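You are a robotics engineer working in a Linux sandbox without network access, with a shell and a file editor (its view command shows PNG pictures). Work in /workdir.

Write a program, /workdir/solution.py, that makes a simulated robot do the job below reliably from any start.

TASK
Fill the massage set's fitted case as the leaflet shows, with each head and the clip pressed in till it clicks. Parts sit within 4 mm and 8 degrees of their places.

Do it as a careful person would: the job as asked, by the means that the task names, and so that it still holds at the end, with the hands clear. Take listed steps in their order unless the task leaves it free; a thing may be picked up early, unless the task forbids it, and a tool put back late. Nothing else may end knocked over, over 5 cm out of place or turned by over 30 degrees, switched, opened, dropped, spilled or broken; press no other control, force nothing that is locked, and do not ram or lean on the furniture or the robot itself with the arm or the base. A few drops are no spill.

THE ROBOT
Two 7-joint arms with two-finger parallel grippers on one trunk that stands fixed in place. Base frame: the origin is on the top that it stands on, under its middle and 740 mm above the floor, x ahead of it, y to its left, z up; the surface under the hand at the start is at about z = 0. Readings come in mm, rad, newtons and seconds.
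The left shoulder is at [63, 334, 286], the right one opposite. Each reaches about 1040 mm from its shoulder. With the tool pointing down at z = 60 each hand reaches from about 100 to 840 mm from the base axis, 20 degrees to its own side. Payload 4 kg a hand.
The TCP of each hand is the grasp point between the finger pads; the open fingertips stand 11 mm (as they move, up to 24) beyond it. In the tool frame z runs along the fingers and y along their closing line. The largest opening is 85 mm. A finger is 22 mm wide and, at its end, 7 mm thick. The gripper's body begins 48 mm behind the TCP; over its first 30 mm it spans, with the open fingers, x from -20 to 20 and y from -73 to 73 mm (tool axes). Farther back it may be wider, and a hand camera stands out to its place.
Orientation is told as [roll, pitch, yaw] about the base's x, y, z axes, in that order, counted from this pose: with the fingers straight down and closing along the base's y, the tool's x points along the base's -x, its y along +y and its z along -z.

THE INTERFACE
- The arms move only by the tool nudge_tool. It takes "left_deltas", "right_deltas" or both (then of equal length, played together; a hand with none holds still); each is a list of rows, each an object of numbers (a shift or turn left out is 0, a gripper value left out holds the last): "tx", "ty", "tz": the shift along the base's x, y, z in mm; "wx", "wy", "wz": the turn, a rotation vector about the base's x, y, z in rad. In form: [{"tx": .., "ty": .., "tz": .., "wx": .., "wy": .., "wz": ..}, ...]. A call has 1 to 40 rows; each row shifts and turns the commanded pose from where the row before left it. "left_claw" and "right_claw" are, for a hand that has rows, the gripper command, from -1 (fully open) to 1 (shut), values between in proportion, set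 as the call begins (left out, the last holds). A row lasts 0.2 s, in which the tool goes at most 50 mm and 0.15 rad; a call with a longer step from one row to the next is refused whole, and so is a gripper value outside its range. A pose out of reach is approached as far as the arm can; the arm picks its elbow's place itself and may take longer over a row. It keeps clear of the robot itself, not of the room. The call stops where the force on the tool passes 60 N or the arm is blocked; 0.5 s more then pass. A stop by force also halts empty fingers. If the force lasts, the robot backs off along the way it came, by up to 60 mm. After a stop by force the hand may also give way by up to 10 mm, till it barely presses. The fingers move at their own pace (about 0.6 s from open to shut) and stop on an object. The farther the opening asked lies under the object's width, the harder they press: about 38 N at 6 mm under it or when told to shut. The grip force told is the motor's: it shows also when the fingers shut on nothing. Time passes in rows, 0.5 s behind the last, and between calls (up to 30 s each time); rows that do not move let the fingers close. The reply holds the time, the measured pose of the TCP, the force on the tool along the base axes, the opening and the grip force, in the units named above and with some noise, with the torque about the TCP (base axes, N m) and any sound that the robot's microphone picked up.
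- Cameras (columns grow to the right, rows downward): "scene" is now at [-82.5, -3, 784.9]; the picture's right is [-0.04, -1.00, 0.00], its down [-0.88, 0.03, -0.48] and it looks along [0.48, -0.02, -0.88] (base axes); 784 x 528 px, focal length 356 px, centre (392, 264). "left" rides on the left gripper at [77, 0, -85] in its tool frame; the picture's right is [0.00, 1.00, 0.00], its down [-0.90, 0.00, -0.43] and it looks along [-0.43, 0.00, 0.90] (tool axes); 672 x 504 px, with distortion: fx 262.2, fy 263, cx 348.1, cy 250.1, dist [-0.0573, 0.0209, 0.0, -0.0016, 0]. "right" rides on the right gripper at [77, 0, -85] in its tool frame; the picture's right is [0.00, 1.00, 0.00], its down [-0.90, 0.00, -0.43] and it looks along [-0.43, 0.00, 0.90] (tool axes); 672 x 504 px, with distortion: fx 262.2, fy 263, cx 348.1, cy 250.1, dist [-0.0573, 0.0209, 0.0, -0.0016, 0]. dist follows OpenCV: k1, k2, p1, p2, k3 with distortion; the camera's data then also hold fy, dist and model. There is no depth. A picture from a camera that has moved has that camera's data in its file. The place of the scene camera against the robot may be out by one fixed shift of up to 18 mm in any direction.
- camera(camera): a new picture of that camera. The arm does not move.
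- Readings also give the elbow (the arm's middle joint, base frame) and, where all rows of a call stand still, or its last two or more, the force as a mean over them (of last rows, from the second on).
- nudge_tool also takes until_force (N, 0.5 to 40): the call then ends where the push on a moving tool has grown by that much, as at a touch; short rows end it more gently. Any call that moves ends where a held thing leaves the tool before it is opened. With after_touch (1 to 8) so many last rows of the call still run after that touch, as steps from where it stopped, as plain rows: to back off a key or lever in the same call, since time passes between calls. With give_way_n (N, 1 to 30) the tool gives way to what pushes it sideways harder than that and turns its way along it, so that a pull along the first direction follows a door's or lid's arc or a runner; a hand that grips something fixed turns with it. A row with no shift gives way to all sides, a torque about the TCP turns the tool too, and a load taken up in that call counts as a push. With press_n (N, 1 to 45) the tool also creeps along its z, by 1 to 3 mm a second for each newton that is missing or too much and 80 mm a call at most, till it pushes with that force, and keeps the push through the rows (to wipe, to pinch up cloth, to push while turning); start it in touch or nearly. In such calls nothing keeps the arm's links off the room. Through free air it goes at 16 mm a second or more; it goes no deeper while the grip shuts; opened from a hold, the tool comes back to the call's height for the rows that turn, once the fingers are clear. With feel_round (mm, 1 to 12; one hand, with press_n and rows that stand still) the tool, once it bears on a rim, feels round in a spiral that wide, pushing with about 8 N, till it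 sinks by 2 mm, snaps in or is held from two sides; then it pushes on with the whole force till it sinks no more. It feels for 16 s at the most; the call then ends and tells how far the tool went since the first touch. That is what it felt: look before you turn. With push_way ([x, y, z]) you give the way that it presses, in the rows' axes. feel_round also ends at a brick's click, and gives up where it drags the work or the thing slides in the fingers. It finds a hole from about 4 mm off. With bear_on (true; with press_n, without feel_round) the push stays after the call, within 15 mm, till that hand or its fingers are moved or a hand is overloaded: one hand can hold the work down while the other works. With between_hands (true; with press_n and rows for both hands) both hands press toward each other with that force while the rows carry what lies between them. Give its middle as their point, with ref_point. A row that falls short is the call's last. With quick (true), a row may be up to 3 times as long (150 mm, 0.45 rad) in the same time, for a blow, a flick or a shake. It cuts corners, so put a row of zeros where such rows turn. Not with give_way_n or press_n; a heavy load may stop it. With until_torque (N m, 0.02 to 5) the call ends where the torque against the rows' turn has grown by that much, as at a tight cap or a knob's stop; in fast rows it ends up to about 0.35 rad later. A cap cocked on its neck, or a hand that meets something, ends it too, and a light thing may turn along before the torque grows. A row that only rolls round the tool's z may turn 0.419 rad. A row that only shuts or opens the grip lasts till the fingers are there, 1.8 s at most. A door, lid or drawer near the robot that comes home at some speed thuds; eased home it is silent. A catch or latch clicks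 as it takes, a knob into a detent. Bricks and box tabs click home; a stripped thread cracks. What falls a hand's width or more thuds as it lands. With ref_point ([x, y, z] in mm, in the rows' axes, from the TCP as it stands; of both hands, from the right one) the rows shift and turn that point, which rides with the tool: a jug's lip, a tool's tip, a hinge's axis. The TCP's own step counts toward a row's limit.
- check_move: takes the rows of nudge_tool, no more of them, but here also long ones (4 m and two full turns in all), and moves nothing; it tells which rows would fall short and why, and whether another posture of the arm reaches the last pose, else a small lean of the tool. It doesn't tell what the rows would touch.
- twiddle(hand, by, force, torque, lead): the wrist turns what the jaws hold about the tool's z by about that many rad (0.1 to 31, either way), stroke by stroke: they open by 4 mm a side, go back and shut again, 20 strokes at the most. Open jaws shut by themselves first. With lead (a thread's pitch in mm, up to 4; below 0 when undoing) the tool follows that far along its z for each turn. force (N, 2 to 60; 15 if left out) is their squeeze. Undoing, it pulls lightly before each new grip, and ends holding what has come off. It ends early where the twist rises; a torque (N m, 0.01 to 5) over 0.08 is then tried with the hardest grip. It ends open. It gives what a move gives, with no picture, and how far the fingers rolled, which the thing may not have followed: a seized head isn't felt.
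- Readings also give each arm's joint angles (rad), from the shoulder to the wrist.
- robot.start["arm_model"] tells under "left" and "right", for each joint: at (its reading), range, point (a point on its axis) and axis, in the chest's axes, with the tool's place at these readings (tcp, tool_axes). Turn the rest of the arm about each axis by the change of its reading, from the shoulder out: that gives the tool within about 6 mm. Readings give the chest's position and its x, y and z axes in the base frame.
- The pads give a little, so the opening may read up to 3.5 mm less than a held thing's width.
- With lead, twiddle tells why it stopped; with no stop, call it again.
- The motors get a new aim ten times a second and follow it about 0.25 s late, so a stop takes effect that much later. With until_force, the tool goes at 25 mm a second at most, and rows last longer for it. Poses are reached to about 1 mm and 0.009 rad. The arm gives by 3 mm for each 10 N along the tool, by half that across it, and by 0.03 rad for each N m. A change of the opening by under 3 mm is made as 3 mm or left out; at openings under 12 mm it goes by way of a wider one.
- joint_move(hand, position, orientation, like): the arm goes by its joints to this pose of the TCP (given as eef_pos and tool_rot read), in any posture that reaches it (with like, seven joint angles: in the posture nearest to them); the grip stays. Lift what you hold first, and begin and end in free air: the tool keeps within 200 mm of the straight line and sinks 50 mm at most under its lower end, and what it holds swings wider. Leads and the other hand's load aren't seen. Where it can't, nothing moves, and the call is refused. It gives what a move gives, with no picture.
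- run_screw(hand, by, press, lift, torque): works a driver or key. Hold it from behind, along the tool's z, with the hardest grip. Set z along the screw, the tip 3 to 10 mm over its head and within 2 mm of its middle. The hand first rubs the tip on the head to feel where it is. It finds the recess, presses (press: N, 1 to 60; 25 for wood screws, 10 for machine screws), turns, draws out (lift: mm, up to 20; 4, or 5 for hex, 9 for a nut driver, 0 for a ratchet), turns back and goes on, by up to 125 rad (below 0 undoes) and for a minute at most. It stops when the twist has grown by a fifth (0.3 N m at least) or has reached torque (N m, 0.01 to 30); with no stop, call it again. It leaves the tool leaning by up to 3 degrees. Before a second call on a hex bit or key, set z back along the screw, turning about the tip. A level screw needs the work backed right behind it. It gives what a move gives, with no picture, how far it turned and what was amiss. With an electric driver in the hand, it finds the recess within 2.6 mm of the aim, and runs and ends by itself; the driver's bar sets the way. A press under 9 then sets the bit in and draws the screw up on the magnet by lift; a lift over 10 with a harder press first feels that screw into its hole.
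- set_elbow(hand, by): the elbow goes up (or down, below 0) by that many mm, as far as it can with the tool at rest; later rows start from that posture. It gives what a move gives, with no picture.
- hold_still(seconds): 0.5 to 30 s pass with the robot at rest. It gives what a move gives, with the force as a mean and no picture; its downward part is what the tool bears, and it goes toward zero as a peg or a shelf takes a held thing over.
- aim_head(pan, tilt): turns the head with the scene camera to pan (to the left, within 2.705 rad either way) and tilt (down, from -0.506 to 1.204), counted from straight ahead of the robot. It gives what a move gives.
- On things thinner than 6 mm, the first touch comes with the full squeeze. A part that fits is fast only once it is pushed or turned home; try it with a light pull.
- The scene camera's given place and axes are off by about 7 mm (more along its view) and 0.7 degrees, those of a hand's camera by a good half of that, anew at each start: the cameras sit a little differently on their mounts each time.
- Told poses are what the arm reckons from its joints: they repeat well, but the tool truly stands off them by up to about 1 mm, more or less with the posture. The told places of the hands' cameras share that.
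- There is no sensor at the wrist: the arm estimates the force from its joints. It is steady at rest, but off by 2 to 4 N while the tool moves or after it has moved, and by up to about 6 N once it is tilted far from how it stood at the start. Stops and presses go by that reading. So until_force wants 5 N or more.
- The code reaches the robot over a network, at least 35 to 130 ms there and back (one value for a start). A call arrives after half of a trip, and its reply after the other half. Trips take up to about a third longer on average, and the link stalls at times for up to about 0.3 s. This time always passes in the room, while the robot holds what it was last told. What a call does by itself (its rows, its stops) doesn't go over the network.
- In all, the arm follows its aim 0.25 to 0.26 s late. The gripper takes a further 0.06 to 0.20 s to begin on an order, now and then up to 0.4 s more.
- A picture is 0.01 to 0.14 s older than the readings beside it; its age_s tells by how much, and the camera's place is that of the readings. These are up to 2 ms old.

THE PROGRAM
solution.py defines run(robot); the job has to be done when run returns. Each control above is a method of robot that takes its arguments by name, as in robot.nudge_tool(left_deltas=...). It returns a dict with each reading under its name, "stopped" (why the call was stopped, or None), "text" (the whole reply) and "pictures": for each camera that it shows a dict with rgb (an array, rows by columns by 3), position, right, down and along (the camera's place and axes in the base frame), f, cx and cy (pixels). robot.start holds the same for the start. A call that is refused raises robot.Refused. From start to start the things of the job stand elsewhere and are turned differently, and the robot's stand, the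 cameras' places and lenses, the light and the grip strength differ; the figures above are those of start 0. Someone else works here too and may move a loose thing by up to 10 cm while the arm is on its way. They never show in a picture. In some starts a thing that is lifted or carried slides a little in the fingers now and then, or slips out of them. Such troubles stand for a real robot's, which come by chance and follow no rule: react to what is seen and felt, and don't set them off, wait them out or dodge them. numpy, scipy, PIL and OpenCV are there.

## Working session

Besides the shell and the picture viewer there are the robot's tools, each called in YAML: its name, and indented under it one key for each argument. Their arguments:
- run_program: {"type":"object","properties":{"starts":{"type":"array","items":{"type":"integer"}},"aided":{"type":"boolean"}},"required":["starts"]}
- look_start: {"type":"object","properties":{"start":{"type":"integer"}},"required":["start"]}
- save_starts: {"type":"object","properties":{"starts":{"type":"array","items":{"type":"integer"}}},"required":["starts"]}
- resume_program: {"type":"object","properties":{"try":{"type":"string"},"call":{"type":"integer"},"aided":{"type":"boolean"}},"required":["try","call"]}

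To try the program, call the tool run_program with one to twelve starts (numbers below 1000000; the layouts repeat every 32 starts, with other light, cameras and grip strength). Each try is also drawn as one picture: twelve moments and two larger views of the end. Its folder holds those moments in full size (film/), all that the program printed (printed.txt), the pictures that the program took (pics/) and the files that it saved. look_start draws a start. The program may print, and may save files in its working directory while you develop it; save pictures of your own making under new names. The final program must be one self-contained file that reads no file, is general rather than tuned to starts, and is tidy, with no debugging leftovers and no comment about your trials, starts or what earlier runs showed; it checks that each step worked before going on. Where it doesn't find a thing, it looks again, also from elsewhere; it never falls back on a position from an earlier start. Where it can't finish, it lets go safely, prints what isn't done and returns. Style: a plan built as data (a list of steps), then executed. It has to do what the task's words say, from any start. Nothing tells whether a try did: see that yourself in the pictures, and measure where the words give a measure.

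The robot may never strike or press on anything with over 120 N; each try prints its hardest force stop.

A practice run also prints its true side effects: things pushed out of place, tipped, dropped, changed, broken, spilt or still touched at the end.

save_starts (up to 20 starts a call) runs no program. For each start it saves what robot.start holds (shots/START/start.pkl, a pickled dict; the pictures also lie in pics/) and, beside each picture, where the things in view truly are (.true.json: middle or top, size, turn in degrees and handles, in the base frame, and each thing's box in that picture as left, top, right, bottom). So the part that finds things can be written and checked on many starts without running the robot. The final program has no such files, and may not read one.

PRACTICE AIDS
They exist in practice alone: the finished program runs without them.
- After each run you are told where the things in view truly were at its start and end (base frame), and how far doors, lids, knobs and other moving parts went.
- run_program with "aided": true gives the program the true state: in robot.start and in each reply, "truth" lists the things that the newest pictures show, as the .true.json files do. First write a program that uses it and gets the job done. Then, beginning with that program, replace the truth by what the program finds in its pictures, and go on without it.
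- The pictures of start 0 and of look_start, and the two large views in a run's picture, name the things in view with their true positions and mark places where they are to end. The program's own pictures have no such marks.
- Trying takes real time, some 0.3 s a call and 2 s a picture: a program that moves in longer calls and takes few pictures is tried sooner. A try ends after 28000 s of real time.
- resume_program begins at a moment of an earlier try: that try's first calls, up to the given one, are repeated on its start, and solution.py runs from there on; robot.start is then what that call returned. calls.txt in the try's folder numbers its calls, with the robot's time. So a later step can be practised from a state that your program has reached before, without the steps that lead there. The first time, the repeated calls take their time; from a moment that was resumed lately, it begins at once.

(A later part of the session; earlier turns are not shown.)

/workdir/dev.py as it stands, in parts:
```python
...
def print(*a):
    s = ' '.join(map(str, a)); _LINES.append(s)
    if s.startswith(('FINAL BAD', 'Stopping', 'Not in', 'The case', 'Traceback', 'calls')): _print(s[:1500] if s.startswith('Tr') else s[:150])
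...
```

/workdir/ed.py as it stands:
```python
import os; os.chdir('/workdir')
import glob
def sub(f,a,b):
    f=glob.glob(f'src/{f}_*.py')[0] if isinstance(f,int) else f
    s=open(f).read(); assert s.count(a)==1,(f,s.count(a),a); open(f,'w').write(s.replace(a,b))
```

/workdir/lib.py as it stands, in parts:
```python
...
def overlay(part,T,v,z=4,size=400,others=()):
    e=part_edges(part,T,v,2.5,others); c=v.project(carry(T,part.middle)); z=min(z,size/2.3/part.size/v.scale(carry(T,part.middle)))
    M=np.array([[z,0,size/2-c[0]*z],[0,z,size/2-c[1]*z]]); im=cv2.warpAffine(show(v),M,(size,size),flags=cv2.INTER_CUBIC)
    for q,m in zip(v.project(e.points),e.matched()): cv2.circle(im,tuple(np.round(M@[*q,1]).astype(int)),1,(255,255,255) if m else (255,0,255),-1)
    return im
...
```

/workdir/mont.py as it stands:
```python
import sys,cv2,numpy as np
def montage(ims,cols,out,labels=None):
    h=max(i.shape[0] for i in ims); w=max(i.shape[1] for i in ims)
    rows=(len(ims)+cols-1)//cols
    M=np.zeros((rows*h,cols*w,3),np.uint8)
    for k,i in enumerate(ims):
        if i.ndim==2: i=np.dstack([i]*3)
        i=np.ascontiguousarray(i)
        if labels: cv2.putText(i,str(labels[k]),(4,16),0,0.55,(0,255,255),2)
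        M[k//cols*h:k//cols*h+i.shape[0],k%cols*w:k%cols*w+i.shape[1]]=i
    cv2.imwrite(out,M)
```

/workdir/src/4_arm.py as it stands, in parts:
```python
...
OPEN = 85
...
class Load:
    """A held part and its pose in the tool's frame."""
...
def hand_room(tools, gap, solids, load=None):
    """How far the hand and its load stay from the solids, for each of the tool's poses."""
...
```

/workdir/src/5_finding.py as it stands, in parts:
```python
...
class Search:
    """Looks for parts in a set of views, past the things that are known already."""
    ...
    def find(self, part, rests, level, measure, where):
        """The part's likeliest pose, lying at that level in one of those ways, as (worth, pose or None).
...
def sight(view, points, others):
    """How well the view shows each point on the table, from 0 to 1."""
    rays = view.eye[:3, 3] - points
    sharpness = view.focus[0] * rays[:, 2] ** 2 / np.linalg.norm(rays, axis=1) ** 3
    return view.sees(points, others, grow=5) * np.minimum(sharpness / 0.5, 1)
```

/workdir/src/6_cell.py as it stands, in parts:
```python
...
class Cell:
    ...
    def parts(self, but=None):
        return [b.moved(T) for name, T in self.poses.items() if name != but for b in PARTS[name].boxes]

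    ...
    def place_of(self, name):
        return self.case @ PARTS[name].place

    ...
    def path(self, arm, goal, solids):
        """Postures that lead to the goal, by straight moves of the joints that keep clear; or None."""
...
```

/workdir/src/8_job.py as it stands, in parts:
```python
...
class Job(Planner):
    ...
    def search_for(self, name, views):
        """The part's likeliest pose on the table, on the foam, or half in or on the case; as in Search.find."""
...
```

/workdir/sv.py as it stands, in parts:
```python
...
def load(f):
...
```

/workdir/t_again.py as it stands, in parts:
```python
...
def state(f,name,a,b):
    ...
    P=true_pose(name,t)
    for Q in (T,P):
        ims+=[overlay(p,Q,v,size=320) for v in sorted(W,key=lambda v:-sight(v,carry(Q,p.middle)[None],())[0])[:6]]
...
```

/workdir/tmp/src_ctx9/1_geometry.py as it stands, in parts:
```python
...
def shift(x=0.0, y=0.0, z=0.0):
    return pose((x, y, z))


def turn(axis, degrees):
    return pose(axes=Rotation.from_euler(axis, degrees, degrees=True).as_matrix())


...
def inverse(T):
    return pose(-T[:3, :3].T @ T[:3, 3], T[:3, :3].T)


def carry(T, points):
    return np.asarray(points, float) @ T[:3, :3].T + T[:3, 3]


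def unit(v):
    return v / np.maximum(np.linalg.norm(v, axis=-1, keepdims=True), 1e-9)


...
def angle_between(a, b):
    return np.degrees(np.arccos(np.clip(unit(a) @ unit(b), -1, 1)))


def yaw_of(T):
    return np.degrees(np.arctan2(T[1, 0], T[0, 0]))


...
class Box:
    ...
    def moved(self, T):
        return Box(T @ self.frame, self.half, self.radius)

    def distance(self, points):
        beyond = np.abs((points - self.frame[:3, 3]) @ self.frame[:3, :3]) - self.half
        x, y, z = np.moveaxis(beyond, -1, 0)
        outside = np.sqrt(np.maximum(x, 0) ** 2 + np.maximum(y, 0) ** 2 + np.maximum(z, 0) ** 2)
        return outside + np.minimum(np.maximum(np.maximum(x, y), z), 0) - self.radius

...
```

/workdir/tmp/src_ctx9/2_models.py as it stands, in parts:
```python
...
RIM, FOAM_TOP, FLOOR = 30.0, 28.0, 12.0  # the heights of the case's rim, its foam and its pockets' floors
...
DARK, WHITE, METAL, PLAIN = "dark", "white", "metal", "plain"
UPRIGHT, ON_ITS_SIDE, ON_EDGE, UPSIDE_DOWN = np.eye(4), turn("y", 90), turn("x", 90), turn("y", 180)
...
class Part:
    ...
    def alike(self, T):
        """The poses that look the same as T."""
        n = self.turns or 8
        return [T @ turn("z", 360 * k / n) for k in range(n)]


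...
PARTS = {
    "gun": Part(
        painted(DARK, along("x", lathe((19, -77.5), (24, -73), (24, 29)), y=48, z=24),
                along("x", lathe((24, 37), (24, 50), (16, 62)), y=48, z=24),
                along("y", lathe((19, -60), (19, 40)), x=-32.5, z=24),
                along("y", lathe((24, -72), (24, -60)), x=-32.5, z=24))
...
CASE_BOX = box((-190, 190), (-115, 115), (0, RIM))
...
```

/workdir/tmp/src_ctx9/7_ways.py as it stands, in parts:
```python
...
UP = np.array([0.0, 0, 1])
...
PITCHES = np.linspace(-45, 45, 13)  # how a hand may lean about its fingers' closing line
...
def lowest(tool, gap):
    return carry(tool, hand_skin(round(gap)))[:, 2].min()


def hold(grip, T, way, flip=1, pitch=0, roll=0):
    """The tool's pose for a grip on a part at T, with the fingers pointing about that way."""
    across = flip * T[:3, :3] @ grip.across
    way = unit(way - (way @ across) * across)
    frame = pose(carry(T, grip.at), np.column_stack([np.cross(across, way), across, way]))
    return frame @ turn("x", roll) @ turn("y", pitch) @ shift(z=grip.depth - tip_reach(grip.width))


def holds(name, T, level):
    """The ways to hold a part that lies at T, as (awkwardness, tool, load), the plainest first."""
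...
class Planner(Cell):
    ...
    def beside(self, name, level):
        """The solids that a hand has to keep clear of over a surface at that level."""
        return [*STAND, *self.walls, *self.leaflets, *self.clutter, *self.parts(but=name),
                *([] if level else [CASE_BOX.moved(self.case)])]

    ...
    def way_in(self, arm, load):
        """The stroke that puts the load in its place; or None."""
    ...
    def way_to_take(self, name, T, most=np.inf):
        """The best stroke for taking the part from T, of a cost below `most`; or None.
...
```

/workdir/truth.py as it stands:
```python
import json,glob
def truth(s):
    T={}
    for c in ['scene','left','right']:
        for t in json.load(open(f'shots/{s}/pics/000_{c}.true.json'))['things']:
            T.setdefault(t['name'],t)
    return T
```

```bash
cd /workdir && cp -r src tmp/src_ctx10 && PYTHONPATH=. python - <<'E'
from ed import sub
sub(2,'''UPRIGHT, ON_ITS_SIDE, ON_EDGE, UPSIDE_DOWN = np.eye(4), turn("y", 90), turn("x", 90), turn("y", 180)
''','''UPRIGHT, ON_ITS_SIDE, ON_EDGE, UPSIDE_DOWN = np.eye(4), turn("y", 90), turn("x", 90), turn("y", 180)
LEANING = [turn("y", 35), turn("x", 35)]
''')
sub(8,'''        on_case = [above.find(part, part.rests, FOAM_TOP, measure, self.over_case),
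                   above.find(part, part.rests, FLOOR + 4, measure, lambda spot: case.distance(spot) < part.size)]
''','''        on_case = [above.find(part, part.rests + LEANING, level, measure, lambda spot: case.distance(spot) < reach)
                   for level, reach in ((FOAM_TOP, 40), (FLOOR + 4, part.size))]
''') if 0 else None
sub(8,'''        on_case = [above.find(part, part.rests, FOAM_TOP, measure, self.over_case),
                   above.find(part, part.rests, FLOOR + 4, measure, lambda spot: case.distance(spot) < part.size)]
''','''        rests = part.rests + LEANING
        on_case = [above.find(part, rests, FOAM_TOP, measure, self.over_case),
                   above.find(part, rests, FLOOR + 4, measure, lambda spot: case.distance(spot) < part.size)]
''')
E
cat lib.py | head -40; timeout 500 python t_again.py 038_start130 clip 107 115 125 140 161
```

```text
import glob,pickle,time,sys
exec(compile(''.join(open(f).read() for f in sorted(glob.glob(__import__('os').environ.get('SRC','/workdir/src')+'/[0-9]*.py'))),'solution','exec'))
from mont import montage
from truth import truth
np.set_printoptions(precision=2,suppress=True,linewidth=200)
OFF=dict(ball=180,flat=180,bullet=180,cushion=180,dome=180,fork=270,wedge=270,clip=270,gun=0,battery=0,charger=0,bottle=0)
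def tname(T,n): 
    r=[t for k,t in T.items() if n in k.split()]; return r[0] if r else None
def start(s): return pickle.load(open(f'/workdir/shots/{s}/start.pkl','rb'))
def show(v): return np.clip(v.rgb[...,::-1]**.7*160,0,255).astype(np.uint8).copy()
def overlay(part,T,v,z=4,size=400,others=()):
    e=part_edges(part,T,v,2.5,others); c=v.project(carry(T,part.middle)); z=min(z,size/2.3/part.size/v.scale(carry(T,part.middle)))
    M=np.array([[z,0,size/2-c[0]*z],[0,z,size/2-c[1]*z]]); im=cv2.warpAffine(show(v),M,(size,size),flags=cv2.INTER_CUBIC)
    for q,m in zip(v.project(e.points),e.matched()): cv2.circle(im,tuple(np.round(M@[*q,1]).astype(int)),1,(255,255,255) if m else (255,0,255),-1)
    return im
def start_views(s):
    st=start(s); arms=[Arm(h,st) for h in('left','right')]; B=STAND+[b for a in arms for b in a.boxes()]
    return [View(st['pictures'][c],c,np.eye(4),B) for c in('scene','left','right')]
def yawof(T): return np.degrees(np.arctan2(T[1,0],T[0,0]))
import cv2 as _cv
class Replay:
    """Feeds a logged run back to the program."""
    class Refused(Exception): pass
    def __init__(s,folder):
        s.f=glob.glob(f'/workdir/runs/{folder}*')[0]; s.log=pickle.load(open(s.f+'/log.pkl','rb')); s.i=0; fs=sorted((f for f in glob.glob(s.f+'/pics/*.png') if '/000_' not in f),key=lambda f:int(f.split('/')[-1].split('_')[0])); s.files=dict(zip([n for n,a,k,r in s.log if a=='camera'][::-1],fs[::-1])); s.start=s.get(0); s.truth={}; s.n=0
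    def get(s,i):
        n,name,kw,r=s.log[i]; r=dict(r)
        if 'refused' in r: raise s.Refused(r['refused'])
        if 'pictures' in r: r['pictures']={c:dict(p,rgb=_cv.imread(s.files[n] if n else f'{s.f}/pics/000_{c}.png')[...,::-1]) for c,p in r['pictures'].items()}
        return r
    def __getattr__(s,name):
        def f(**kw):
            s.i+=1; s.n=s.i
            if s.i>=len(s.log) or s.log[s.i][1]!=name: raise SystemExit(f'replay differs at {s.i}: {name}')
            return s.get(s.i)
        return f
def logged_views(folder,upto=10**9):
    """A Cell and all views of a run (uncalibrated), with the last truth seen for each thing."""
    R=Replay(folder); c=Cell(R); V=[]; T={}
    for i,(n,name,kw,r) in enumerate(R.log):
{'name': 'holding clip', 'centre': [313.0, 252.0, 47.0], 'size': [82.0, 20.0, 54.0], 'yaw': 91.0, 'tilt': 35, 'foot_top_z': [18.0, 76.0]}Traceback (most recent call last):
  File "/workdir/t_again.py", line 29, in <module>
    DEBUG.clear(); W=[v for v in V if v.n<=b]; t0=time.time(); w,T=j.search_for(name,W); print(b,'->',round(w,2),None if T is None else carry(T,p.middle),round(time.time()-t0),'s')
    ^^^^^
NameError: name 'DEBUG' is not defined
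```

```bash
cd /workdir && sed -i 's/DEBUG.clear(); //; /for s,g in DEBUG/d' t_again.py && sed -i "s/None if T is None else carry(T,p.middle),/None if T is None else (carry(T,p.middle),round(angle_between(T[:3,2],UP))),/" t_again.py && sed -i 's/    for Q in (T,P):/    for Q in [Q for Q in (T,P) if Q is not None]:/' t_again.py && timeout 500 python t_again.py 038_start130 clip 107 115 125 140 161
```

```text
{'name': 'holding clip', 'centre': [313.0, 252.0, 47.0], 'size': [82.0, 20.0, 54.0], 'yaw': 91.0, 'tilt': 35, 'foot_top_z': [18.0, 76.0]}
115 -> 0.33 (array([312.76, 251.87,  46.95]), 34) 6 s
125 -> 0 None 9 s
140 -> 0 None 11 s
161 -> 0.58 (array([312.61, 251.94,  45.99]), 35) 13 s
```

```bash
cd /workdir && cat > tmp/g3.py <<'E'
import sys; sys.path.insert(0,'/workdir')
from t_again import *
import lib
j,V,t=state('038_start130','clip',107,161); p=PARTS['clip']
W=[v for v in V if v.n<=161]; w,P=j.search_for('clip',W)
om=Search.match
def m(self,part,rests,spot,level):
    r=om(self,part,rests,spot,level); print('  spot',spot.round(),level,[(round(s,2),round(angle_between(T[:3,2],UP))) for s,T,_ in r],[v.n for v in r[0][2]] if r else ''); return r
Search.match=m
for b in (115,125,140,161):
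    W=[v for v in V if v.n<=b]; print(b,[v.n for v in W]); w,T=j.search_for('clip',W); print('  ->',w)
W=[v for v in V if v.n<=140]
mid=carry(P,p.middle); B=sorted(W,key=lambda v:-sight(v,mid[None],())[0])[:12]; print([v.n for v in B])
montage([overlay(p,P,v,size=260) for v in B],6,'tmp/a.png')
E
timeout 500 python tmp/g3.py
```

```text
115 [108, 109, 110, 112, 114]
  spot [292. 448.  10.] 0 [(np.float64(0.08), 90), (np.float64(0.04), 0), (np.float64(0.07), 180), (np.float64(0.04), 90)] [114, 110, 108]
  spot [320. 216.  38.] 28.0 [(np.float32(0.62), 90), (np.float32(0.35), 0), (np.float32(0.45), 180), (np.float32(0.26), 90), (np.float32(0.47), 35), (np.float32(0.34), 35)] [114]
  spot [312. 288.  38.] 28.0 [(np.float32(0.36), 90), (np.float32(0.3), 0), (np.float32(0.36), 180), (np.float32(0.23), 90), (np.float32(0.32), 35), (np.float32(0.29), 35)] [114, 109, 112]
  spot [316. 216.  26.] 16.0 [(np.float64(0.55), 90), (np.float64(0.36), 0), (np.float64(0.39), 180), (np.float64(0.24), 90), (np.float64(0.46), 35), (np.float64(0.35), 35)] [114, 108]
  spot [312. 288.  26.] 16.0 [(np.float32(0.37), 90), (np.float32(0.35), 0), (np.float32(0.34), 180), (np.float32(0.29), 90), (np.float32(0.36), 35), (np.float32(0.37), 35)] [109, 112, 114]
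  -> 0.33075457583721646
125 [108, 109, 110, 112, 114, 116, 117, 119, 121, 123, 125]
  spot [292. 452.  10.] 0 [(np.float64(0.06), 90), (np.float64(0.02), 0), (np.float64(0.04), 180), (np.float64(0.02), 90)] [121, 114, 110]
  spot [320. 216.  38.] 28.0 [(np.float32(0.63), 90), (np.float32(0.31), 0), (np.float32(0.38), 180), (np.float32(0.2), 90), (np.float32(0.48), 35), (np.float32(0.29), 35)] [114, 116]
  spot [316. 288.  38.] 28.0 [(np.float32(0.35), 90), (np.float32(0.35), 0), (np.float32(0.39), 180), (np.float32(0.25), 90), (np.float32(0.36), 35), (np.float32(0.31), 35)] [114, 109, 112]
  spot [316. 216.  26.] 16.0 [(np.float64(0.51), 90), (np.float64(0.35), 0), (np.float64(0.36), 180), (np.float64(0.24), 90), (np.float64(0.44), 35), (np.float64(0.27), 35)] [116, 114, 108, 117]
  spot [316. 288.  26.] 16.0 [(np.float32(0.37), 90), (np.float32(0.36), 0), (np.float32(0.35), 180), (np.float32(0.31), 90), (np.float32(0.37), 35), (np.float32(0.4), 35)] [112, 109, 114]
  -> 0
140 [108, 109, 110, 112, 114, 116, 117, 119, 121, 123, 125, 127, 128, 130, 132, 134, 136, 138, 139]
  spot [320. 216.  38.] 28.0 [(np.float32(0.63), 90), (np.float32(0.31), 0), (np.float32(0.38), 180), (np.float32(0.2), 90), (np.float32(0.48), 35), (np.float32(0.29), 35)] [114, 116]
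  spot [316. 288.  38.] 28.0 [(np.float64(0.34), 90), (np.float64(0.34), 0), (np.float64(0.38), 180), (np.float64(0.24), 90), (np.float64(0.35), 35), (np.float64(0.29), 35)] [114, 109, 112, 139]
  spot [316. 288.  26.] 16.0 [(np.float64(0.36), 90), (np.float64(0.36), 0), (np.float64(0.35), 180), (np.float64(0.29), 90), (np.float64(0.37), 35), (np.float64(0.38), 35)] [112, 109, 114, 139]
  spot [316. 216.  26.] 16.0 [(np.float64(0.51), 90), (np.float64(0.35), 0), (np.float64(0.35), 180), (np.float64(0.23), 90), (np.float64(0.45), 35), (np.float64(0.26), 35)] [116, 114, 139, 128]
  -> 0
161 [108, 109, 110, 112, 114, 116, 117, 119, 121, 123, 125, 127, 128, 130, 132, 134, 136, 138, 139, 141, 143, 145, 147, 149, 150, 152, 154, 156, 158, 160, 161]
  spot [320. 216.  38.] 28.0 [(np.float32(0.63), 90), (np.float32(0.31), 0), (np.float32(0.38), 180), (np.float32(0.2), 90), (np.float32(0.48), 35), (np.float32(0.29), 35)] [114, 116]
  spot [316. 288.  38.] 28.0 [(np.float64(0.34), 90), (np.float64(0.34), 0), (np.float64(0.38), 180), (np.float64(0.24), 90), (np.float64(0.35), 35), (np.float64(0.29), 35)] [114, 109, 112, 139]
  spot [320. 292.  26.] 16.0 [(np.float64(0.33), 90), (np.float64(0.36), 0), (np.float64(0.33), 180), (np.float64(0.28), 90), (np.float64(0.34), 35), (np.float64(0.34), 35)] [112, 109, 114, 139]
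  spot [320. 220.  26.] 16.0 [(np.float64(0.65), 90), (np.float64(0.43), 0), (np.float64(0.44), 180), (np.float64(0.27), 90), (np.float64(0.7), 35), (np.float64(0.33), 35)] [116, 114, 139, 128]
  -> 0.5804599847687486
[109, 112, 114, 116, 139, 108, 117, 128, 110, 119, 121, 123]
```

View /workdir/tmp/a.png

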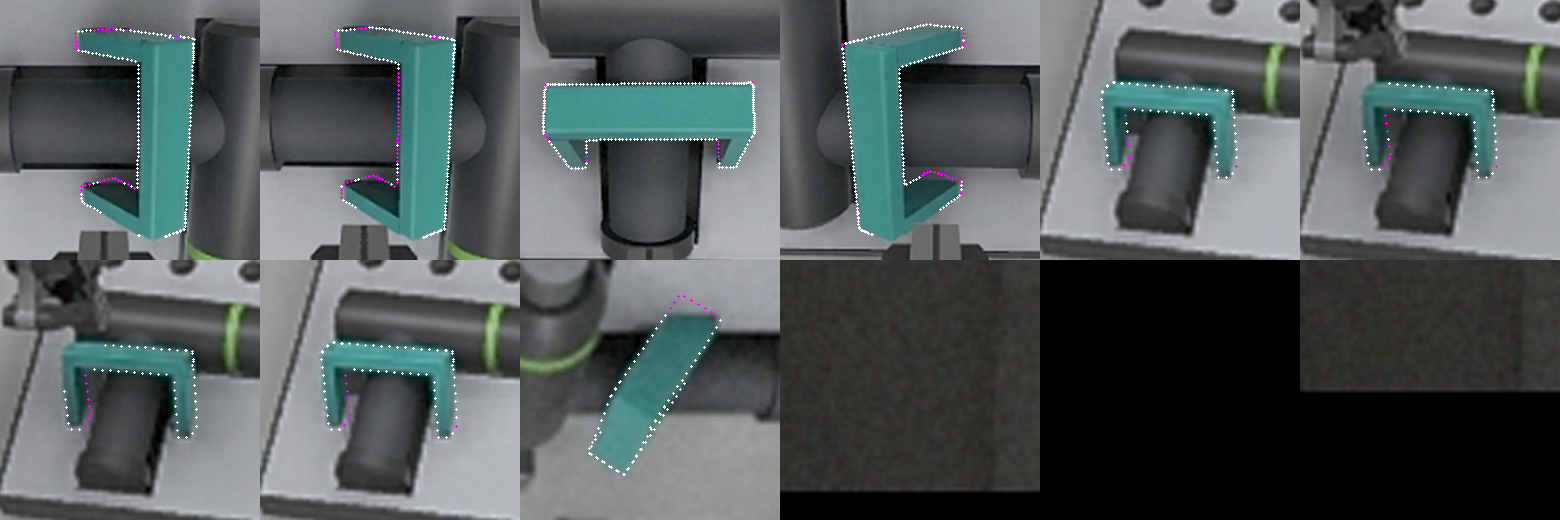

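```bash
cd /workdir && sed -n 1,118p src/6_cell.py
```

```text
# ---------------------------------------------------------------------------- moving about

TABLE = box((-300, 1200), (-1500, 1500), (-100, 0))
ROW_KEYS = ("tx", "ty", "tz", "wx", "wy", "wz")


def rows_between(A, B, step):
    """Equal rows that take the tool from pose A to pose B, each `step` mm long at the most."""
    change = np.r_[B[:3, 3] - A[:3, 3], Rotation.from_matrix(B[:3, :3] @ A[:3, :3].T).as_rotvec()]
    count = int(max(np.linalg.norm(change[:3]) / step, np.linalg.norm(change[3:]) / 0.1)) + 1
    return [dict(zip(ROW_KEYS, (change / count).tolist()))] * count


def tucked(joints):
    """The posture with the same bearing and roll whose hand hangs high over the table."""
    return np.array([joints[0] + 0.7 * joints[2], 0.15, 0, 1.55, 0, 1.44, joints[6]])


class Cell:
    """The robot in its room: what is known to stand where, and moves that keep clear of it."""

    def __init__(self, robot):
        self.robot = robot
        self.arms = {side: Arm(side, robot.start) for side in ("left", "right")}
        self.fixes = {camera: np.eye(4) for camera in ("scene", *self.arms)}
        self.latest = {}  # the newest view of each camera
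        self.case, self.poses = None, {}
        self.walls, self.leaflets = [], []
        self.clicked = False
        self.failed = []  # strokes that went wrong
        self.chance = np.random.default_rng(0)
        self.clutter = [box((-300, 1200), (-1500, 1500), (0, 90))]  # till the table has been looked over

    def other(self, arm):
        return self.arms["right" if arm.side == "left" else "left"]

    def parts(self, but=None):
        return [b.moved(T) for name, T in self.poses.items() if name != but for b in PARTS[name].boxes]

    def darks(self, but=None):
        """The dark things, before which a dark outline does not show."""
        return [b.moved(self.case) for b in CASE_DARKS] + [
            b.moved(T) for name, T in self.poses.items() if name != but and DARK in PARTS[name].colours
            for b in PARTS[name].boxes]

    def place_of(self, name):
        return self.case @ PARTS[name].place

    def is_in_place(self, name):
        return within(self.poses[name], self.place_of(name), 9, 1)

    def over_case(self, point):
        return (np.abs(carry(inverse(self.case), point)) < CASE_BOX.half)[:2].all()

    def in_workplace(self, point):
        """Whether the point is on the table, and not among the things of the job to the right."""
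        return point[0] > -60 and point[1] > self.case[1, 3] - 700 and clearance(point[None], 0, STAND) > 5

    def scenery(self):
        return self.walls + self.leaflets + [CASE_BOX.moved(self.case)]

    def solids(self, but=None):
        return [TABLE, *STAND, *self.scenery(), *self.clutter, *self.parts(but)]

    def call(self, control, **arguments):
        try:
            reply = getattr(self.robot, control)(**arguments)
        except self.robot.Refused as refusal:
            raise Trouble(f"{control} was refused: {refusal}") from refusal
        if "left_eef_pos" in reply:
            for arm in self.arms.values():
                arm.read(reply)
        self.clicked |= any(sound in str(reply.get("heard")) for sound in ("snap", "click"))
        return reply

    def view(self, camera, picture):
        blockers = STAND + [b for arm in self.arms.values() for b in arm.boxes(arm.joints, arm.gap)]
        self.latest[camera] = View(picture, camera, self.fixes[camera], blockers)
        return self.latest[camera]

    def look(self, camera):
        return self.view(camera, self.call("camera", camera=camera)["pictures"][camera])

    def foresee(self, arm, tool):
        """The view that the arm's camera would have with the tool at that pose."""
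        view = copy.copy(self.latest[arm.side])
        view.eye = tool @ arm.mount @ self.fixes[arm.side]
        view.blockers = STAND + [b.moved(tool) for b in hand_boxes(round(arm.gap))]
        return view

    def nudge(self, arm, rows, **options):
        return self.call("nudge_tool", **{f"{arm.side}_deltas": rows}, **options)

    def set_fingers(self, arm, opening):
        """Opens or shuts the fingers and waits till they are there."""
        self.nudge(arm, [{}] * 5, **{f"{arm.side}_claw": float(np.clip(1 - 2 * opening / OPEN, -1, 1))})

    def slide(self, arm, target, step=30):
        """Moves the tool straight to the target through free air."""
        for _ in range(2):
            reply = self.nudge(arm, rows_between(arm.aim, target, step))
            distance, angle = apart(arm.tool, target)
            arm.aim = target if distance < 1.5 and angle < 1 and not reply["stopped"] else arm.tool
            if reply["stopped"]:
                raise Trouble(f"the {arm.side} hand was stopped: {reply['stopped']}")
            if arm.aim is target:
                return
        if distance > 3 or angle > 2:
            raise Trouble(f"the {arm.side} hand fell short by {distance:.0f} mm and {angle:.0f} degrees")

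    def feel(self, arm, target, force=8, step=5):
        """Moves the tool straight towards the target till it touches something; tells whether it did."""
        way = unit(target[:3, 3] - arm.aim[:3, 3])
        touched = bool(self.nudge(arm, rows_between(arm.aim, target, step), until_force=force)["stopped"])
        arm.aim = pose(touched * ((arm.tool - target)[:3, 3] @ way) * way) @ target
        return touched

    def room(self, arm, joints, solids):
```

```bash
cd /workdir && PYTHONPATH=. python - <<'E'
from ed import sub
sub(6,'''    def parts(self, but=None):
        return [b.moved(T) for name, T in self.poses.items() if name != but for b in PARTS[name].boxes]
''','''    def parts(self, but=None):
        """The boxes of the parts that lie about, but for one part or for the pieces of one colour."""
        return [b.moved(T) for name, T in self.poses.items()
                for b, (_, colour) in zip(PARTS[name].boxes, PARTS[name].pieces) if but not in (name, colour)]
''')
sub(8,'''        part, case = PARTS[name], CASE_BOX.moved(self.case)
        known, darks = self.walls + self.leaflets + self.parts(), self.darks()
''','''        part, case, backs = PARTS[name], CASE_BOX.moved(self.case), self.walls + self.leaflets
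        known, darks = backs + self.parts(), self.darks()
''')
sub(8,'''        above, beside = Search(views, known + darks * (DARK in part.colours)), Search(views, [*known, case])
''','''        beside = Search(views, [*known, case])
        above = Search(views, known + darks if DARK in part.colours else backs + self.parts(but=DARK))
''')
E
timeout 500 python t_again.py 038_start130 clip 107 112 115 125 140 161; grep -l "slipped out of" runs/*/printed.txt | wc -l; grep "slipped out of\|not where it was\|laid flat" runs/0[23]*/printed.txt | cut -c1-120 | tail -60
```

```text
{'name': 'holding clip', 'centre': [313.0, 252.0, 47.0], 'size': [82.0, 20.0, 54.0], 'yaw': 91.0, 'tilt': 35, 'foot_top_z': [18.0, 76.0]}
112 -> 0.63 (array([312.79, 251.91,  46.18]), 36) 7 s
115 -> 0.68 (array([312.1 , 251.78,  46.65]), 36) 11 s
125 -> 0.72 (array([311.8 , 251.75,  45.91]), 36) 11 s
140 -> 0.65 (array([311.81, 251.75,  45.91]), 36) 11 s
161 -> 0.65 (array([311.81, 251.75,  45.91]), 36) 15 s
3
runs/030_start23/printed.txt:battery: the battery is not where it was
runs/030_start25/printed.txt:cushion: the cushion is not where it was
runs/030_start25/printed.txt:cushion: the cushion slipped out of the fingers
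```

```bash
cd /workdir && cat > tmp/g4.py <<'E'
import sys; sys.path.insert(0,'/workdir')
from t_again import *
j,V,t=state('038_start130','clip',107,107); p=PARTS['clip']
place=j.place_of('clip')
for sgn in (1,-1):
  for tilt in (15,25,35,45,55,65):
    T=place@shift(z=12)@turn('y',sgn*tilt)
    T=shift(z=16+tilt/8-carry(T,p.cloud)[:,2].min())@T
    j.poses['clip']=T; t0=time.time(); s=j.way_to_take('clip',T)
    print(sgn*tilt,carry(T,p.middle).round(), None if s is None else (s.arm.side,round(s.cost,1),s.load.width,'tool z',s.end[:3,2],'tcp in part',inverse(s.load.pose)[:3,3].round()),round(time.time()-t0),'s')
E
timeout 550 python tmp/g4.py
```

```text
15 [308. 252.  47.] ('right', np.float64(6.0), 20, 'tool z', array([-0.26, -0.  , -0.97]), 'tcp in part', array([ 0., -0., 71.])) 1 s
25 [313. 252.  48.] None 0 s
35 [317. 252.  48.] None 0 s
45 [320. 252.  48.] None 0 s
55 [323. 252.  47.] None 0 s
65 [326. 252.  45.] None 1 s
-15 [294. 252.  47.] ('right', np.float64(6.0), 20, 'tool z', array([ 0.26,  0.  , -0.97]), 'tcp in part', array([ 0.,  0., 71.])) 1 s
-25 [290. 252.  48.] None 1 s
-35 [286. 252.  48.] None 0 s
-45 [282. 252.  48.] None 0 s
-55 [279. 252.  47.] None 0 s
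-65 [277. 252.  45.] None 1 s
```

```bash
cd /workdir && PYTHONPATH=. python - <<'E'
from ed import sub
sub(7,'''    grips = part.side_grips if T[2, 2] < 0.9 and part.side_grips else part.top_grips
    for P, grip in product(part.alike(T) if on_end else [T], grips):
        if abs(P[2, :3] @ grip.across) > 0.45:
            continue
''','''    grips = part.side_grips * int(T[2, 2] < 0.9) + part.top_grips * int(T[2, 2] > 0.5 or not part.side_grips)
    for P, grip in product(part.alike(T) if on_end else [T], grips):
        if abs(P[2, :3] @ grip.across) > 0.75:
            continue
''')
E
timeout 550 python tmp/g4.py
```

```text
15 [308. 252.  47.] ('right', np.float64(6.0), 20, 'tool z', array([-0.26, -0.  , -0.97]), 'tcp in part', array([ 0., -0., 71.])) 1 s
25 [313. 252.  48.] None 0 s
35 [317. 252.  48.] None 1 s
45 [320. 252.  48.] None 1 s
55 [323. 252.  47.] None 1 s
65 [326. 252.  45.] None 1 s
-15 [294. 252.  47.] ('right', np.float64(6.0), 20, 'tool z', array([ 0.26,  0.  , -0.97]), 'tcp in part', array([ 0.,  0., 71.])) 1 s
-25 [290. 252.  48.] None 1 s
-35 [286. 252.  48.] None 1 s
-45 [282. 252.  48.] None 1 s
-55 [279. 252.  47.] None 1 s
-65 [277. 252.  45.] None 1 s
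```

```bash
cd /workdir && cat > tmp/g5.py <<'E'
import sys; sys.path.insert(0,'/workdir')
from t_again import *
j,V,t=state('038_start130','clip',107,107); p=PARTS['clip']
place=j.place_of('clip'); print(j.case[:3,3],yaw_of(j.case))
for tilt in (25,35,-35,50):
    T=place@shift(z=12)@turn('y',tilt)
    T=shift(z=16+abs(tilt)/8-carry(T,p.cloud)[:,2].min())@T
    j.poses['clip']=T; own=[b.moved(T) for b in p.boxes]
    H=holds('clip',T,RIM); print(tilt,len(H))
    for a,tool,load in H[:60]:
        o=hand_room([tool],min(load.width+20,OPEN),own)[0]
        if o>-3: print('  ',round(a,1),load.width,tool[:3,2],'own',round(o,1),'room',[round(hand_room([tool],load.width+s,j.beside('clip',RIM))[0],1) for s in (20,8)],'low',round(lowest(tool,load.width)))
E
timeout 550 python tmp/g5.py | cut -c1-200 | head -90
```

```text
[346.17 140.02   0.  ] -89.99743236384789
25 26
   0.0 20 [-0.42 -0.   -0.91] own 10.0 room [np.float64(-3.7), np.float64(0.9)] low 59
   0.0 20 [-0.42 -0.   -0.91] own 10.0 room [np.float64(-3.7), np.float64(0.9)] low 59
   0.8 20 [-0.42 -0.13 -0.9 ] own 10.0 room [np.float64(-3.7), np.float64(-0.2)] low 57
   0.8 20 [-0.42  0.13 -0.9 ] own 10.0 room [np.float64(-3.7), np.float64(-0.2)] low 57
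   0.8 20 [-0.42  0.13 -0.9 ] own 10.0 room [np.float64(-3.7), np.float64(-0.2)] low 57
   0.8 20 [-0.42 -0.13 -0.9 ] own 10.0 room [np.float64(-3.7), np.float64(-0.2)] low 57
   1.5 20 [-0.41 -0.26 -0.88] own 10.0 room [np.float64(-3.8), np.float64(-1.4)] low 56
   1.5 20 [-0.41  0.26 -0.88] own 10.0 room [np.float64(-3.8), np.float64(-1.4)] low 56
   1.5 20 [-0.41  0.26 -0.88] own 10.0 room [np.float64(-3.8), np.float64(-1.4)] low 56
   1.5 20 [-0.41 -0.26 -0.88] own 10.0 room [np.float64(-3.8), np.float64(-1.4)] low 56
   2.2 20 [-0.39 -0.38 -0.84] own 10.0 room [np.float64(-4.3), np.float64(-2.5)] low 55
   2.2 20 [-0.39  0.38 -0.84] own 10.0 room [np.float64(-4.3), np.float64(-2.5)] low 55
   2.2 20 [-0.39  0.38 -0.84] own 10.0 room [np.float64(-4.3), np.float64(-2.5)] low 55
   2.2 20 [-0.39 -0.38 -0.84] own 10.0 room [np.float64(-4.3), np.float64(-2.5)] low 55
   3.0 20 [-0.37 -0.5  -0.78] own 10.0 room [np.float64(-5.5), np.float64(-3.7)] low 54
   3.0 20 [-0.37  0.5  -0.78] own 10.0 room [np.float64(-5.5), np.float64(-3.7)] low 54
   3.0 20 [-0.37  0.5  -0.78] own 10.0 room [np.float64(-5.5), np.float64(-3.7)] low 54
   3.0 20 [-0.37 -0.5  -0.78] own 10.0 room [np.float64(-5.5), np.float64(-3.7)] low 54
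   3.8 20 [-0.34 -0.61 -0.72] own 10.0 room [np.float64(-6.7), np.float64(-3.6)] low 53
   3.8 20 [-0.34  0.61 -0.72] own 10.0 room [np.float64(-6.7), np.float64(-3.6)] low 53
   3.8 20 [-0.34  0.61 -0.72] own 10.0 room [np.float64(-6.7), np.float64(-3.6)] low 53
   3.8 20 [-0.34 -0.61 -0.72] own 10.0 room [np.float64(-6.7), np.float64(-3.6)] low 53
   4.5 20 [-0.3  -0.71 -0.64] own 10.0 room [np.float64(-7.9), np.float64(-4.2)] low 53
   4.5 20 [-0.3   0.71 -0.64] own 10.0 room [np.float64(-7.9), np.float64(-4.2)] low 53
   4.5 20 [-0.3   0.71 -0.64] own 10.0 room [np.float64(-7.9), np.float64(-4.2)] low 53
   4.5 20 [-0.3  -0.71 -0.64] own 10.0 room [np.float64(-7.9), np.float64(-4.2)] low 53
35 62
   0.0 20 [-0.57 -0.   -0.82] own 10.0 room [np.float64(-8.6), np.float64(-5.1)] low 55
   0.0 20 [-0.57 -0.   -0.82] own 10.0 room [np.float64(-8.6), np.float64(-5.1)] low 55
   0.8 8 [ 0.13  0.   -0.99] own -2.9 room [np.float64(-7.9), np.float64(-1.9)] low 32
   0.8 8 [ 0.13  0.   -0.99] own -2.9 room [np.float64(-7.9), np.float64(-1.9)] low 32
   0.8 8 [ 0.13  0.   -0.99] own -2.9 room [np.float64(-10.1), np.float64(-4.1)] low 32
   0.8 8 [ 0.13  0.   -0.99] own -2.9 room [np.float64(-10.1), np.float64(-4.1)] low 32
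   0.8 20 [-0.57 -0.13 -0.81] own 10.0 room [np.float64(-8.9), np.float64(-6.1)] low 54
   0.8 20 [-0.57  0.13 -0.81] own 10.0 room [np.float64(-8.9), np.float64(-6.1)] low 54
   0.8 20 [-0.57  0.13 -0.81] own 10.0 room [np.float64(-8.9), np.float64(-6.1)] low 54
   0.8 20 [-0.57 -0.13 -0.81] own 10.0 room [np.float64(-8.9), np.float64(-6.1)] low 54
   1.5 8 [ 0.26  0.   -0.97] own 2.5 room [np.float64(-7.9), np.float64(-1.9)] low 32
   1.5 8 [ 0.26  0.   -0.97] own 2.5 room [np.float64(-7.9), np.float64(-1.9)] low 32
   1.5 8 [ 0.26  0.   -0.97] own 2.5 room [np.float64(-10.1), np.float64(-4.1)] low 32
   1.5 8 [ 0.26  0.   -0.97] own 2.5 room [np.float64(-10.1), np.float64(-4.1)] low 32
   1.5 20 [-0.55 -0.26 -0.79] own 10.0 room [np.float64(-9.9), np.float64(-7.2)] low 53
   1.5 20 [-0.55  0.26 -0.79] own 10.0 room [np.float64(-9.9), np.float64(-7.2)] low 53
   1.5 20 [-0.55  0.26 -0.79] own 10.0 room [np.float64(-9.9), np.float64(-7.2)] low 53
   1.5 20 [-0.55 -0.26 -0.79] own 10.0 room [np.float64(-9.9), np.float64(-7.2)] low 53
   2.2 8 [ 0.38  0.   -0.92] own 7.9 room [np.float64(-7.9), np.float64(-1.9)] low 32
   2.2 8 [-0.38 -0.   -0.92] own -2.9 room [np.float64(-7.9), np.float64(-1.9)] low 32
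   2.2 8 [-0.38 -0.   -0.92] own -2.9 room [np.float64(-7.9), np.float64(-1.9)] low 32
   2.2 8 [ 0.38  0.   -0.92] own 7.9 room [np.float64(-7.9), np.float64(-1.9)] low 32
   2.2 8 [ 0.38  0.   -0.92] own 7.9 room [np.float64(-10.1), np.float64(-4.1)] low 32
   2.2 8 [-0.38 -0.   -0.92] own -2.9 room [np.float64(-10.1), np.float64(-4.1)] low 32
   2.2 8 [-0.38 -0.   -0.92] own -2.9 room [np.float64(-10.1), np.float64(-4.1)] low 32
   2.2 8 [ 0.38  0.   -0.92] own 7.9 room [np.float64(-10.1), np.float64(-4.1)] low 32
   2.2 20 [-0.53 -0.38 -0.76] own 10.0 room [np.float64(-11.0), np.float64(-8.2)] low 52
   2.2 20 [-0.53  0.38 -0.76] own 10.0 room [np.float64(-11.0), np.float64(-8.2)] low 52
   2.2 20 [-0.53  0.38 -0.76] own 10.0 room [np.float64(-11.0), np.float64(-8.2)] low 52
   2.2 20 [-0.53 -0.38 -0.76] own 10.0 room [np.float64(-11.0), np.float64(-8.2)] low 52
   3.0 8 [ 0.5   0.   -0.87] own 10.0 room [np.float64(-7.9), np.float64(-1.9)] low 32
   3.0 8 [ 0.5   0.   -0.87] own 10.0 room [np.float64(-7.9), np.float64(-1.9)] low 32
   3.0 8 [ 0.5   0.   -0.87] own 10.0 room [np.float64(-10.1), np.float64(-4.1)] low 32
   3.0 8 [ 0.5   0.   -0.87] own 10.0 room [np.float64(-10.1), np.float64(-4.1)] low 32
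   3.0 20 [-0.5  -0.5  -0.71] own 10.0 room [np.float64(-12.1), np.float64(-9.2)] low 51
   3.0 20 [-0.5   0.5  -0.71] own 10.0 room [np.float64(-12.1), np.float64(-9.2)] low 51
   3.0 20 [-0.5   0.5  -0.71] own 10.0 room [np.float64(-12.1), np.float64(-9.2)] low 51
   3.0 20 [-0.5  -0.5  -0.71] own 10.0 room [np.float64(-12.1), np.float64(-9.2)] low 51
   3.8 20 [-0.46 -0.61 -0.65] own 10.0 room [np.float64(-13.1), np.float64(-8.5)] low 47
   3.8 20 [-0.46  0.61 -0.65] own 10.0 room [np.float64(-13.1), np.float64(-8.5)] low 47
   3.8 20 [-0.46  0.61 -0.65] own 10.0 room [np.float64(-13.1), np.float64(-8.5)] low 47
   3.8 20 [-0.46 -0.61 -0.65] own 10.0 room [np.float64(-13.1), np.float64(-8.5)] low 47
   4.5 20 [-0.41 -0.71 -0.58] own 10.0 room [np.float64(-13.1), np.float64(-10.0)] low 43
   4.5 20 [-0.41  0.71 -0.58] own 10.0 room [np.float64(-13.1), np.float64(-11.8)] low 43
-35 62
   0.0 20 [ 0.57  0.   -0.82] own 10.0 room [np.float64(-5.4), np.float64(-1.9)] low 55
   0.0 20 [ 0.57  0.   -0.82] own 10.0 room [np.float64(-5.4), np.float64(-1.9)] low 55
   0.8 8 [-0.13 -0.   -0.99] own -2.9 room [np.float64(-7.9), np.float64(-1.9)] low 32
   0.8 8 [-0.13 -0.   -0.99] own -2.9 room [np.float64(-7.9), np.float64(-1.9)] low 32
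   0.8 8 [-0.13 -0.   -0.99] own -2.9 room [np.float64(-10.1), np.float64(-4.1)] low 32
   0.8 8 [-0.13 -0.   -0.99] own -2.9 room [np.float64(-10.1), np.float64(-4.1)] low 32
   0.8 20 [ 0.57 -0.13 -0.81] own 10.0 room [np.float64(-5.8), np.float64(-2.7)] low 54
   0.8 20 [ 0.57  0.13 -0.81] own 10.0 room [np.float64(-5.8), np.float64(-2.7)] low 54
   0.8 20 [ 0.57  0.13 -0.81] own 10.0 room [np.float64(-5.8), np.float64(-2.7)] low 54
   0.8 20 [ 0.57 -0.13 -0.81] own 10.0 room [np.float64(-5.8), np.float64(-2.7)] low 54
   1.5 8 [-0.26 -0.   -0.97] own 2.5 room [np.float64(-7.9), np.float64(-1.9)] low 32
   1.5 8 [-0.26 -0.   -0.97] own 2.5 room [np.float64(-7.9), np.float64(-1.9)] low 32
   1.5 8 [-0.26 -0.   -0.97] own 2.5 room [np.float64(-10.1), np.float64(-4.1)] low 32
   1.5 8 [-0.26 -0.   -0.97] own 2.5 room [np.float64(-10.1), np.float64(-4.1)] low 32
   1.5 20 [ 0.55 -0.26 -0.79] own 10.0 room [np.float64(-5.4), np.float64(-3.7)] low 53
   1.5 20 [ 0.55  0.26 -0.79] own 10.0 room [np.float64(-5.4), np.float64(-3.7)] low 53
```

```bash
cd /workdir && PYTHONPATH=. python - <<'E'
from ed import sub
sub(1,'from dataclasses import dataclass, field\n','from dataclasses import dataclass, field, replace\n')
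sub(2,'''    cost: float = 0  # for a grip that is only second best
''','''    cost: float = 0  # for a grip that is only second best
    askew: bool = False  # the pads don't meet the part squarely, so it may turn between them
''')
sub(4,'''    width: float
    misses: tuple = ()''','''    width: float
    askew: bool = False  # held anyhow, only to be laid down
    misses: tuple = ()''')
sub(7,'''def holds(name, T, level):
    """The ways to hold a part that lies at T, as (awkwardness, tool, load), the plainest first."""
    part, found = PARTS[name], []
    on_end = abs(T[2, 2]) > 0.9
    grips = part.side_grips * int(T[2, 2] < 0.9) + part.top_grips * int(T[2, 2] > 0.5 or not part.side_grips)
    for P, grip in product(part.alike(T) if on_end else [T], grips):
        if abs(P[2, :3] @ grip.across) > 0.75:
            continue
        flips = (1,) if on_end and part.turns != 1 else (1, -1)
        for flip, pitch, roll in product(flips, PITCHES, range(-30, 31, 15) if grip.rolls else [0]):
            tool = hold(grip, P, -UP, flip, pitch, roll)
            back = max(level + 2 - min(lowest(tool, grip.width), lowest(tool, grip.width + 14)), 0) / -tool[2, 2]
            if back < grip.depth - 1.5:
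                tool = tool @ shift(z=-back)
                awkwardness = grip.cost + abs(pitch) / 10 + abs(roll) / 6
                found.append((awkwardness, tool, Load(name, inverse(tool) @ P, grip.width)))
''','''def grips_on(part, T):
    """The grips that come into question at pose T; where the part leans, the pads may also close level."""
    for grip in part.side_grips * int(T[2, 2] < 0.9) + part.top_grips * int(T[2, 2] > 0.5 or not part.side_grips):
        across = T[:3, :3] @ grip.across
        if abs(across[2]) < 0.45:
            yield grip
        if 0.25 < abs(across[2]) < 0.9:
            yield replace(grip, across=unit(across * (1, 1, 0)) @ T[:3, :3], width=grip.width + 5,
                          depth=max(grip.depth, 7), cost=grip.cost + 5, askew=True)


def holds(name, T, level):
    """The ways to hold a part that lies at T, as (awkwardness, tool, load), the plainest first."""
    part, found = PARTS[name], []
    on_end = abs(T[2, 2]) > 0.9
    for P, grip in [(P, grip) for P in (part.alike(T) if on_end else [T]) for grip in grips_on(part, P)]:
        flips = (1,) if on_end and part.turns != 1 else (1, -1)
        for flip, pitch, roll in product(flips, PITCHES, range(-30, 31, 15) if grip.rolls else [0]):
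            tool = hold(grip, P, -UP, flip, pitch, roll)
            back = max(level + 2 - min(lowest(tool, grip.width), lowest(tool, grip.width + 14)), 0) / -tool[2, 2]
            if back < grip.depth - 1.5:
                tool = tool @ shift(z=-back)
                awkwardness = grip.cost + abs(pitch) / 10 + abs(roll) / 6
                found.append((awkwardness, tool, Load(name, inverse(tool) @ P, grip.width, grip.askew)))
''')
sub(7,'''        stroke = self.way_in(arm, load)
        if stroke:
            return stroke.cost
        for cost''','''        if load.askew:
            return np.inf
        stroke = self.way_in(arm, load)
        if stroke:
            return stroke.cost
        for cost''')
sub(8,'''        if not load.width - 5 < arm.gap < load.width + 3:
''','''        if load.askew and arm.gap > 4:
            load.width = arm.gap
        if not load.width - 5 < arm.gap < load.width + 3:
''')
sub(8,'holding = arm and arm.load.name == name\n','holding = arm and arm.load.name == name and not arm.load.askew\n')
sub(8,'''        if all(angle_between(T[2, :3], rest[2, :3]) > 5 for rest in PARTS[name].rests):
''','''        if stroke.load.askew or all(angle_between(T[2, :3], rest[2, :3]) > 5 for rest in PARTS[name].rests):
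''')
E
grep -n "Load(" src/*.py | cut -c1-150; timeout 550 python tmp/g4.py
```

```text
src/7_ways.py:58:                found.append((awkwardness, tool, Load(name, inverse(tool) @ P, grip.width, grip.askew)))
src/7_ways.py:74:            found.append((max(8 - room, 0) / 2 + crossed, tool, Load(load.name, inverse(tool) @ P, grip.width)))
src/7_ways.py:163:        strokes = [self.stroke(arm, end, Load(name, inverse(end) @ T, 0), [50 * UP], solids, (0,))
src/7_ways.py:257:                    strokes += [self.stroke(arm, end, Load(name, inverse(end) @ T, 0), [80 * UP], solids + own, (0,))
15 [308. 252.  47.] ('right', np.float64(6.0), 20, 'tool z', array([-0.26, -0.  , -0.97]), 'tcp in part', array([ 0., -0., 71.])) 1 s
25 [313. 252.  48.] None 1 s
35 [317. 252.  48.] None 1 s
45 [320. 252.  48.] None 1 s
55 [323. 252.  47.] None 1 s
65 [326. 252.  45.] None 1 s
-15 [294. 252.  47.] ('right', np.float64(6.0), 20, 'tool z', array([ 0.26,  0.  , -0.97]), 'tcp in part', array([ 0.,  0., 71.])) 1 s
-25 [290. 252.  48.] None 1 s
-35 [286. 252.  48.] None 1 s
-45 [282. 252.  48.] None 1 s
-55 [279. 252.  47.] None 1 s
-65 [277. 252.  45.] None 1 s
```

```bash
cd /workdir && PYTHONPATH=. python - <<'E'
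from ed import sub
sub(7,'''        if 0.25 < abs(across[2]) < 0.9:
            yield replace(grip, across=unit(across * (1, 1, 0)) @ T[:3, :3], width=grip.width + 5,
                          depth=max(grip.depth, 7), cost=grip.cost + 5, askew=True)
''','''        for depth in (10, 7, 5, 3) if 0.25 < abs(across[2]) < 0.9 else ():
            yield replace(grip, across=unit(across * (1, 1, 0)) @ T[:3, :3], width=grip.width + 5, depth=depth,
                          cost=grip.cost + 15 - depth, askew=True)
''')
E
sed -i 's/s.load.width,/s.load.width,s.opening,s.load.askew,round(lowest(s.end,s.load.width)),/' tmp/g4.py; timeout 550 python tmp/g4.py
```

```text
15 [308. 252.  47.] ('right', np.float64(6.0), 20, 28, False, 61, 'tool z', array([-0.26, -0.  , -0.97]), 'tcp in part', array([ 0., -0., 71.])) 1 s
25 [313. 252.  48.] ('right', np.float64(24.0), 25, 45, True, 64, 'tool z', array([-0., -0., -1.]), 'tcp in part', array([-8.,  0., 67.])) 2 s
35 [317. 252.  48.] ('right', np.float64(26.0), 25, 45, True, 64, 'tool z', array([ 0.,  0., -1.]), 'tcp in part', array([-12.,   0.,  67.])) 4 s
45 [320. 252.  48.] None 4 s
55 [323. 252.  47.] None 4 s
65 [326. 252.  45.] None 3 s
-15 [294. 252.  47.] ('right', np.float64(6.0), 20, 28, False, 61, 'tool z', array([ 0.26,  0.  , -0.97]), 'tcp in part', array([ 0.,  0., 71.])) 1 s
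-25 [290. 252.  48.] ('right', np.float64(24.0), 25, 45, True, 64, 'tool z', array([ 0.,  0., -1.]), 'tcp in part', array([ 8., -0., 67.])) 2 s
-35 [286. 252.  48.] ('right', np.float64(25.9), 25, 45, True, 64, 'tool z', array([-0., -0., -1.]), 'tcp in part', array([12., -0., 67.])) 4 s
-45 [282. 252.  48.] None 4 s
-55 [279. 252.  47.] None 4 s
-65 [277. 252.  45.] None 3 s
```

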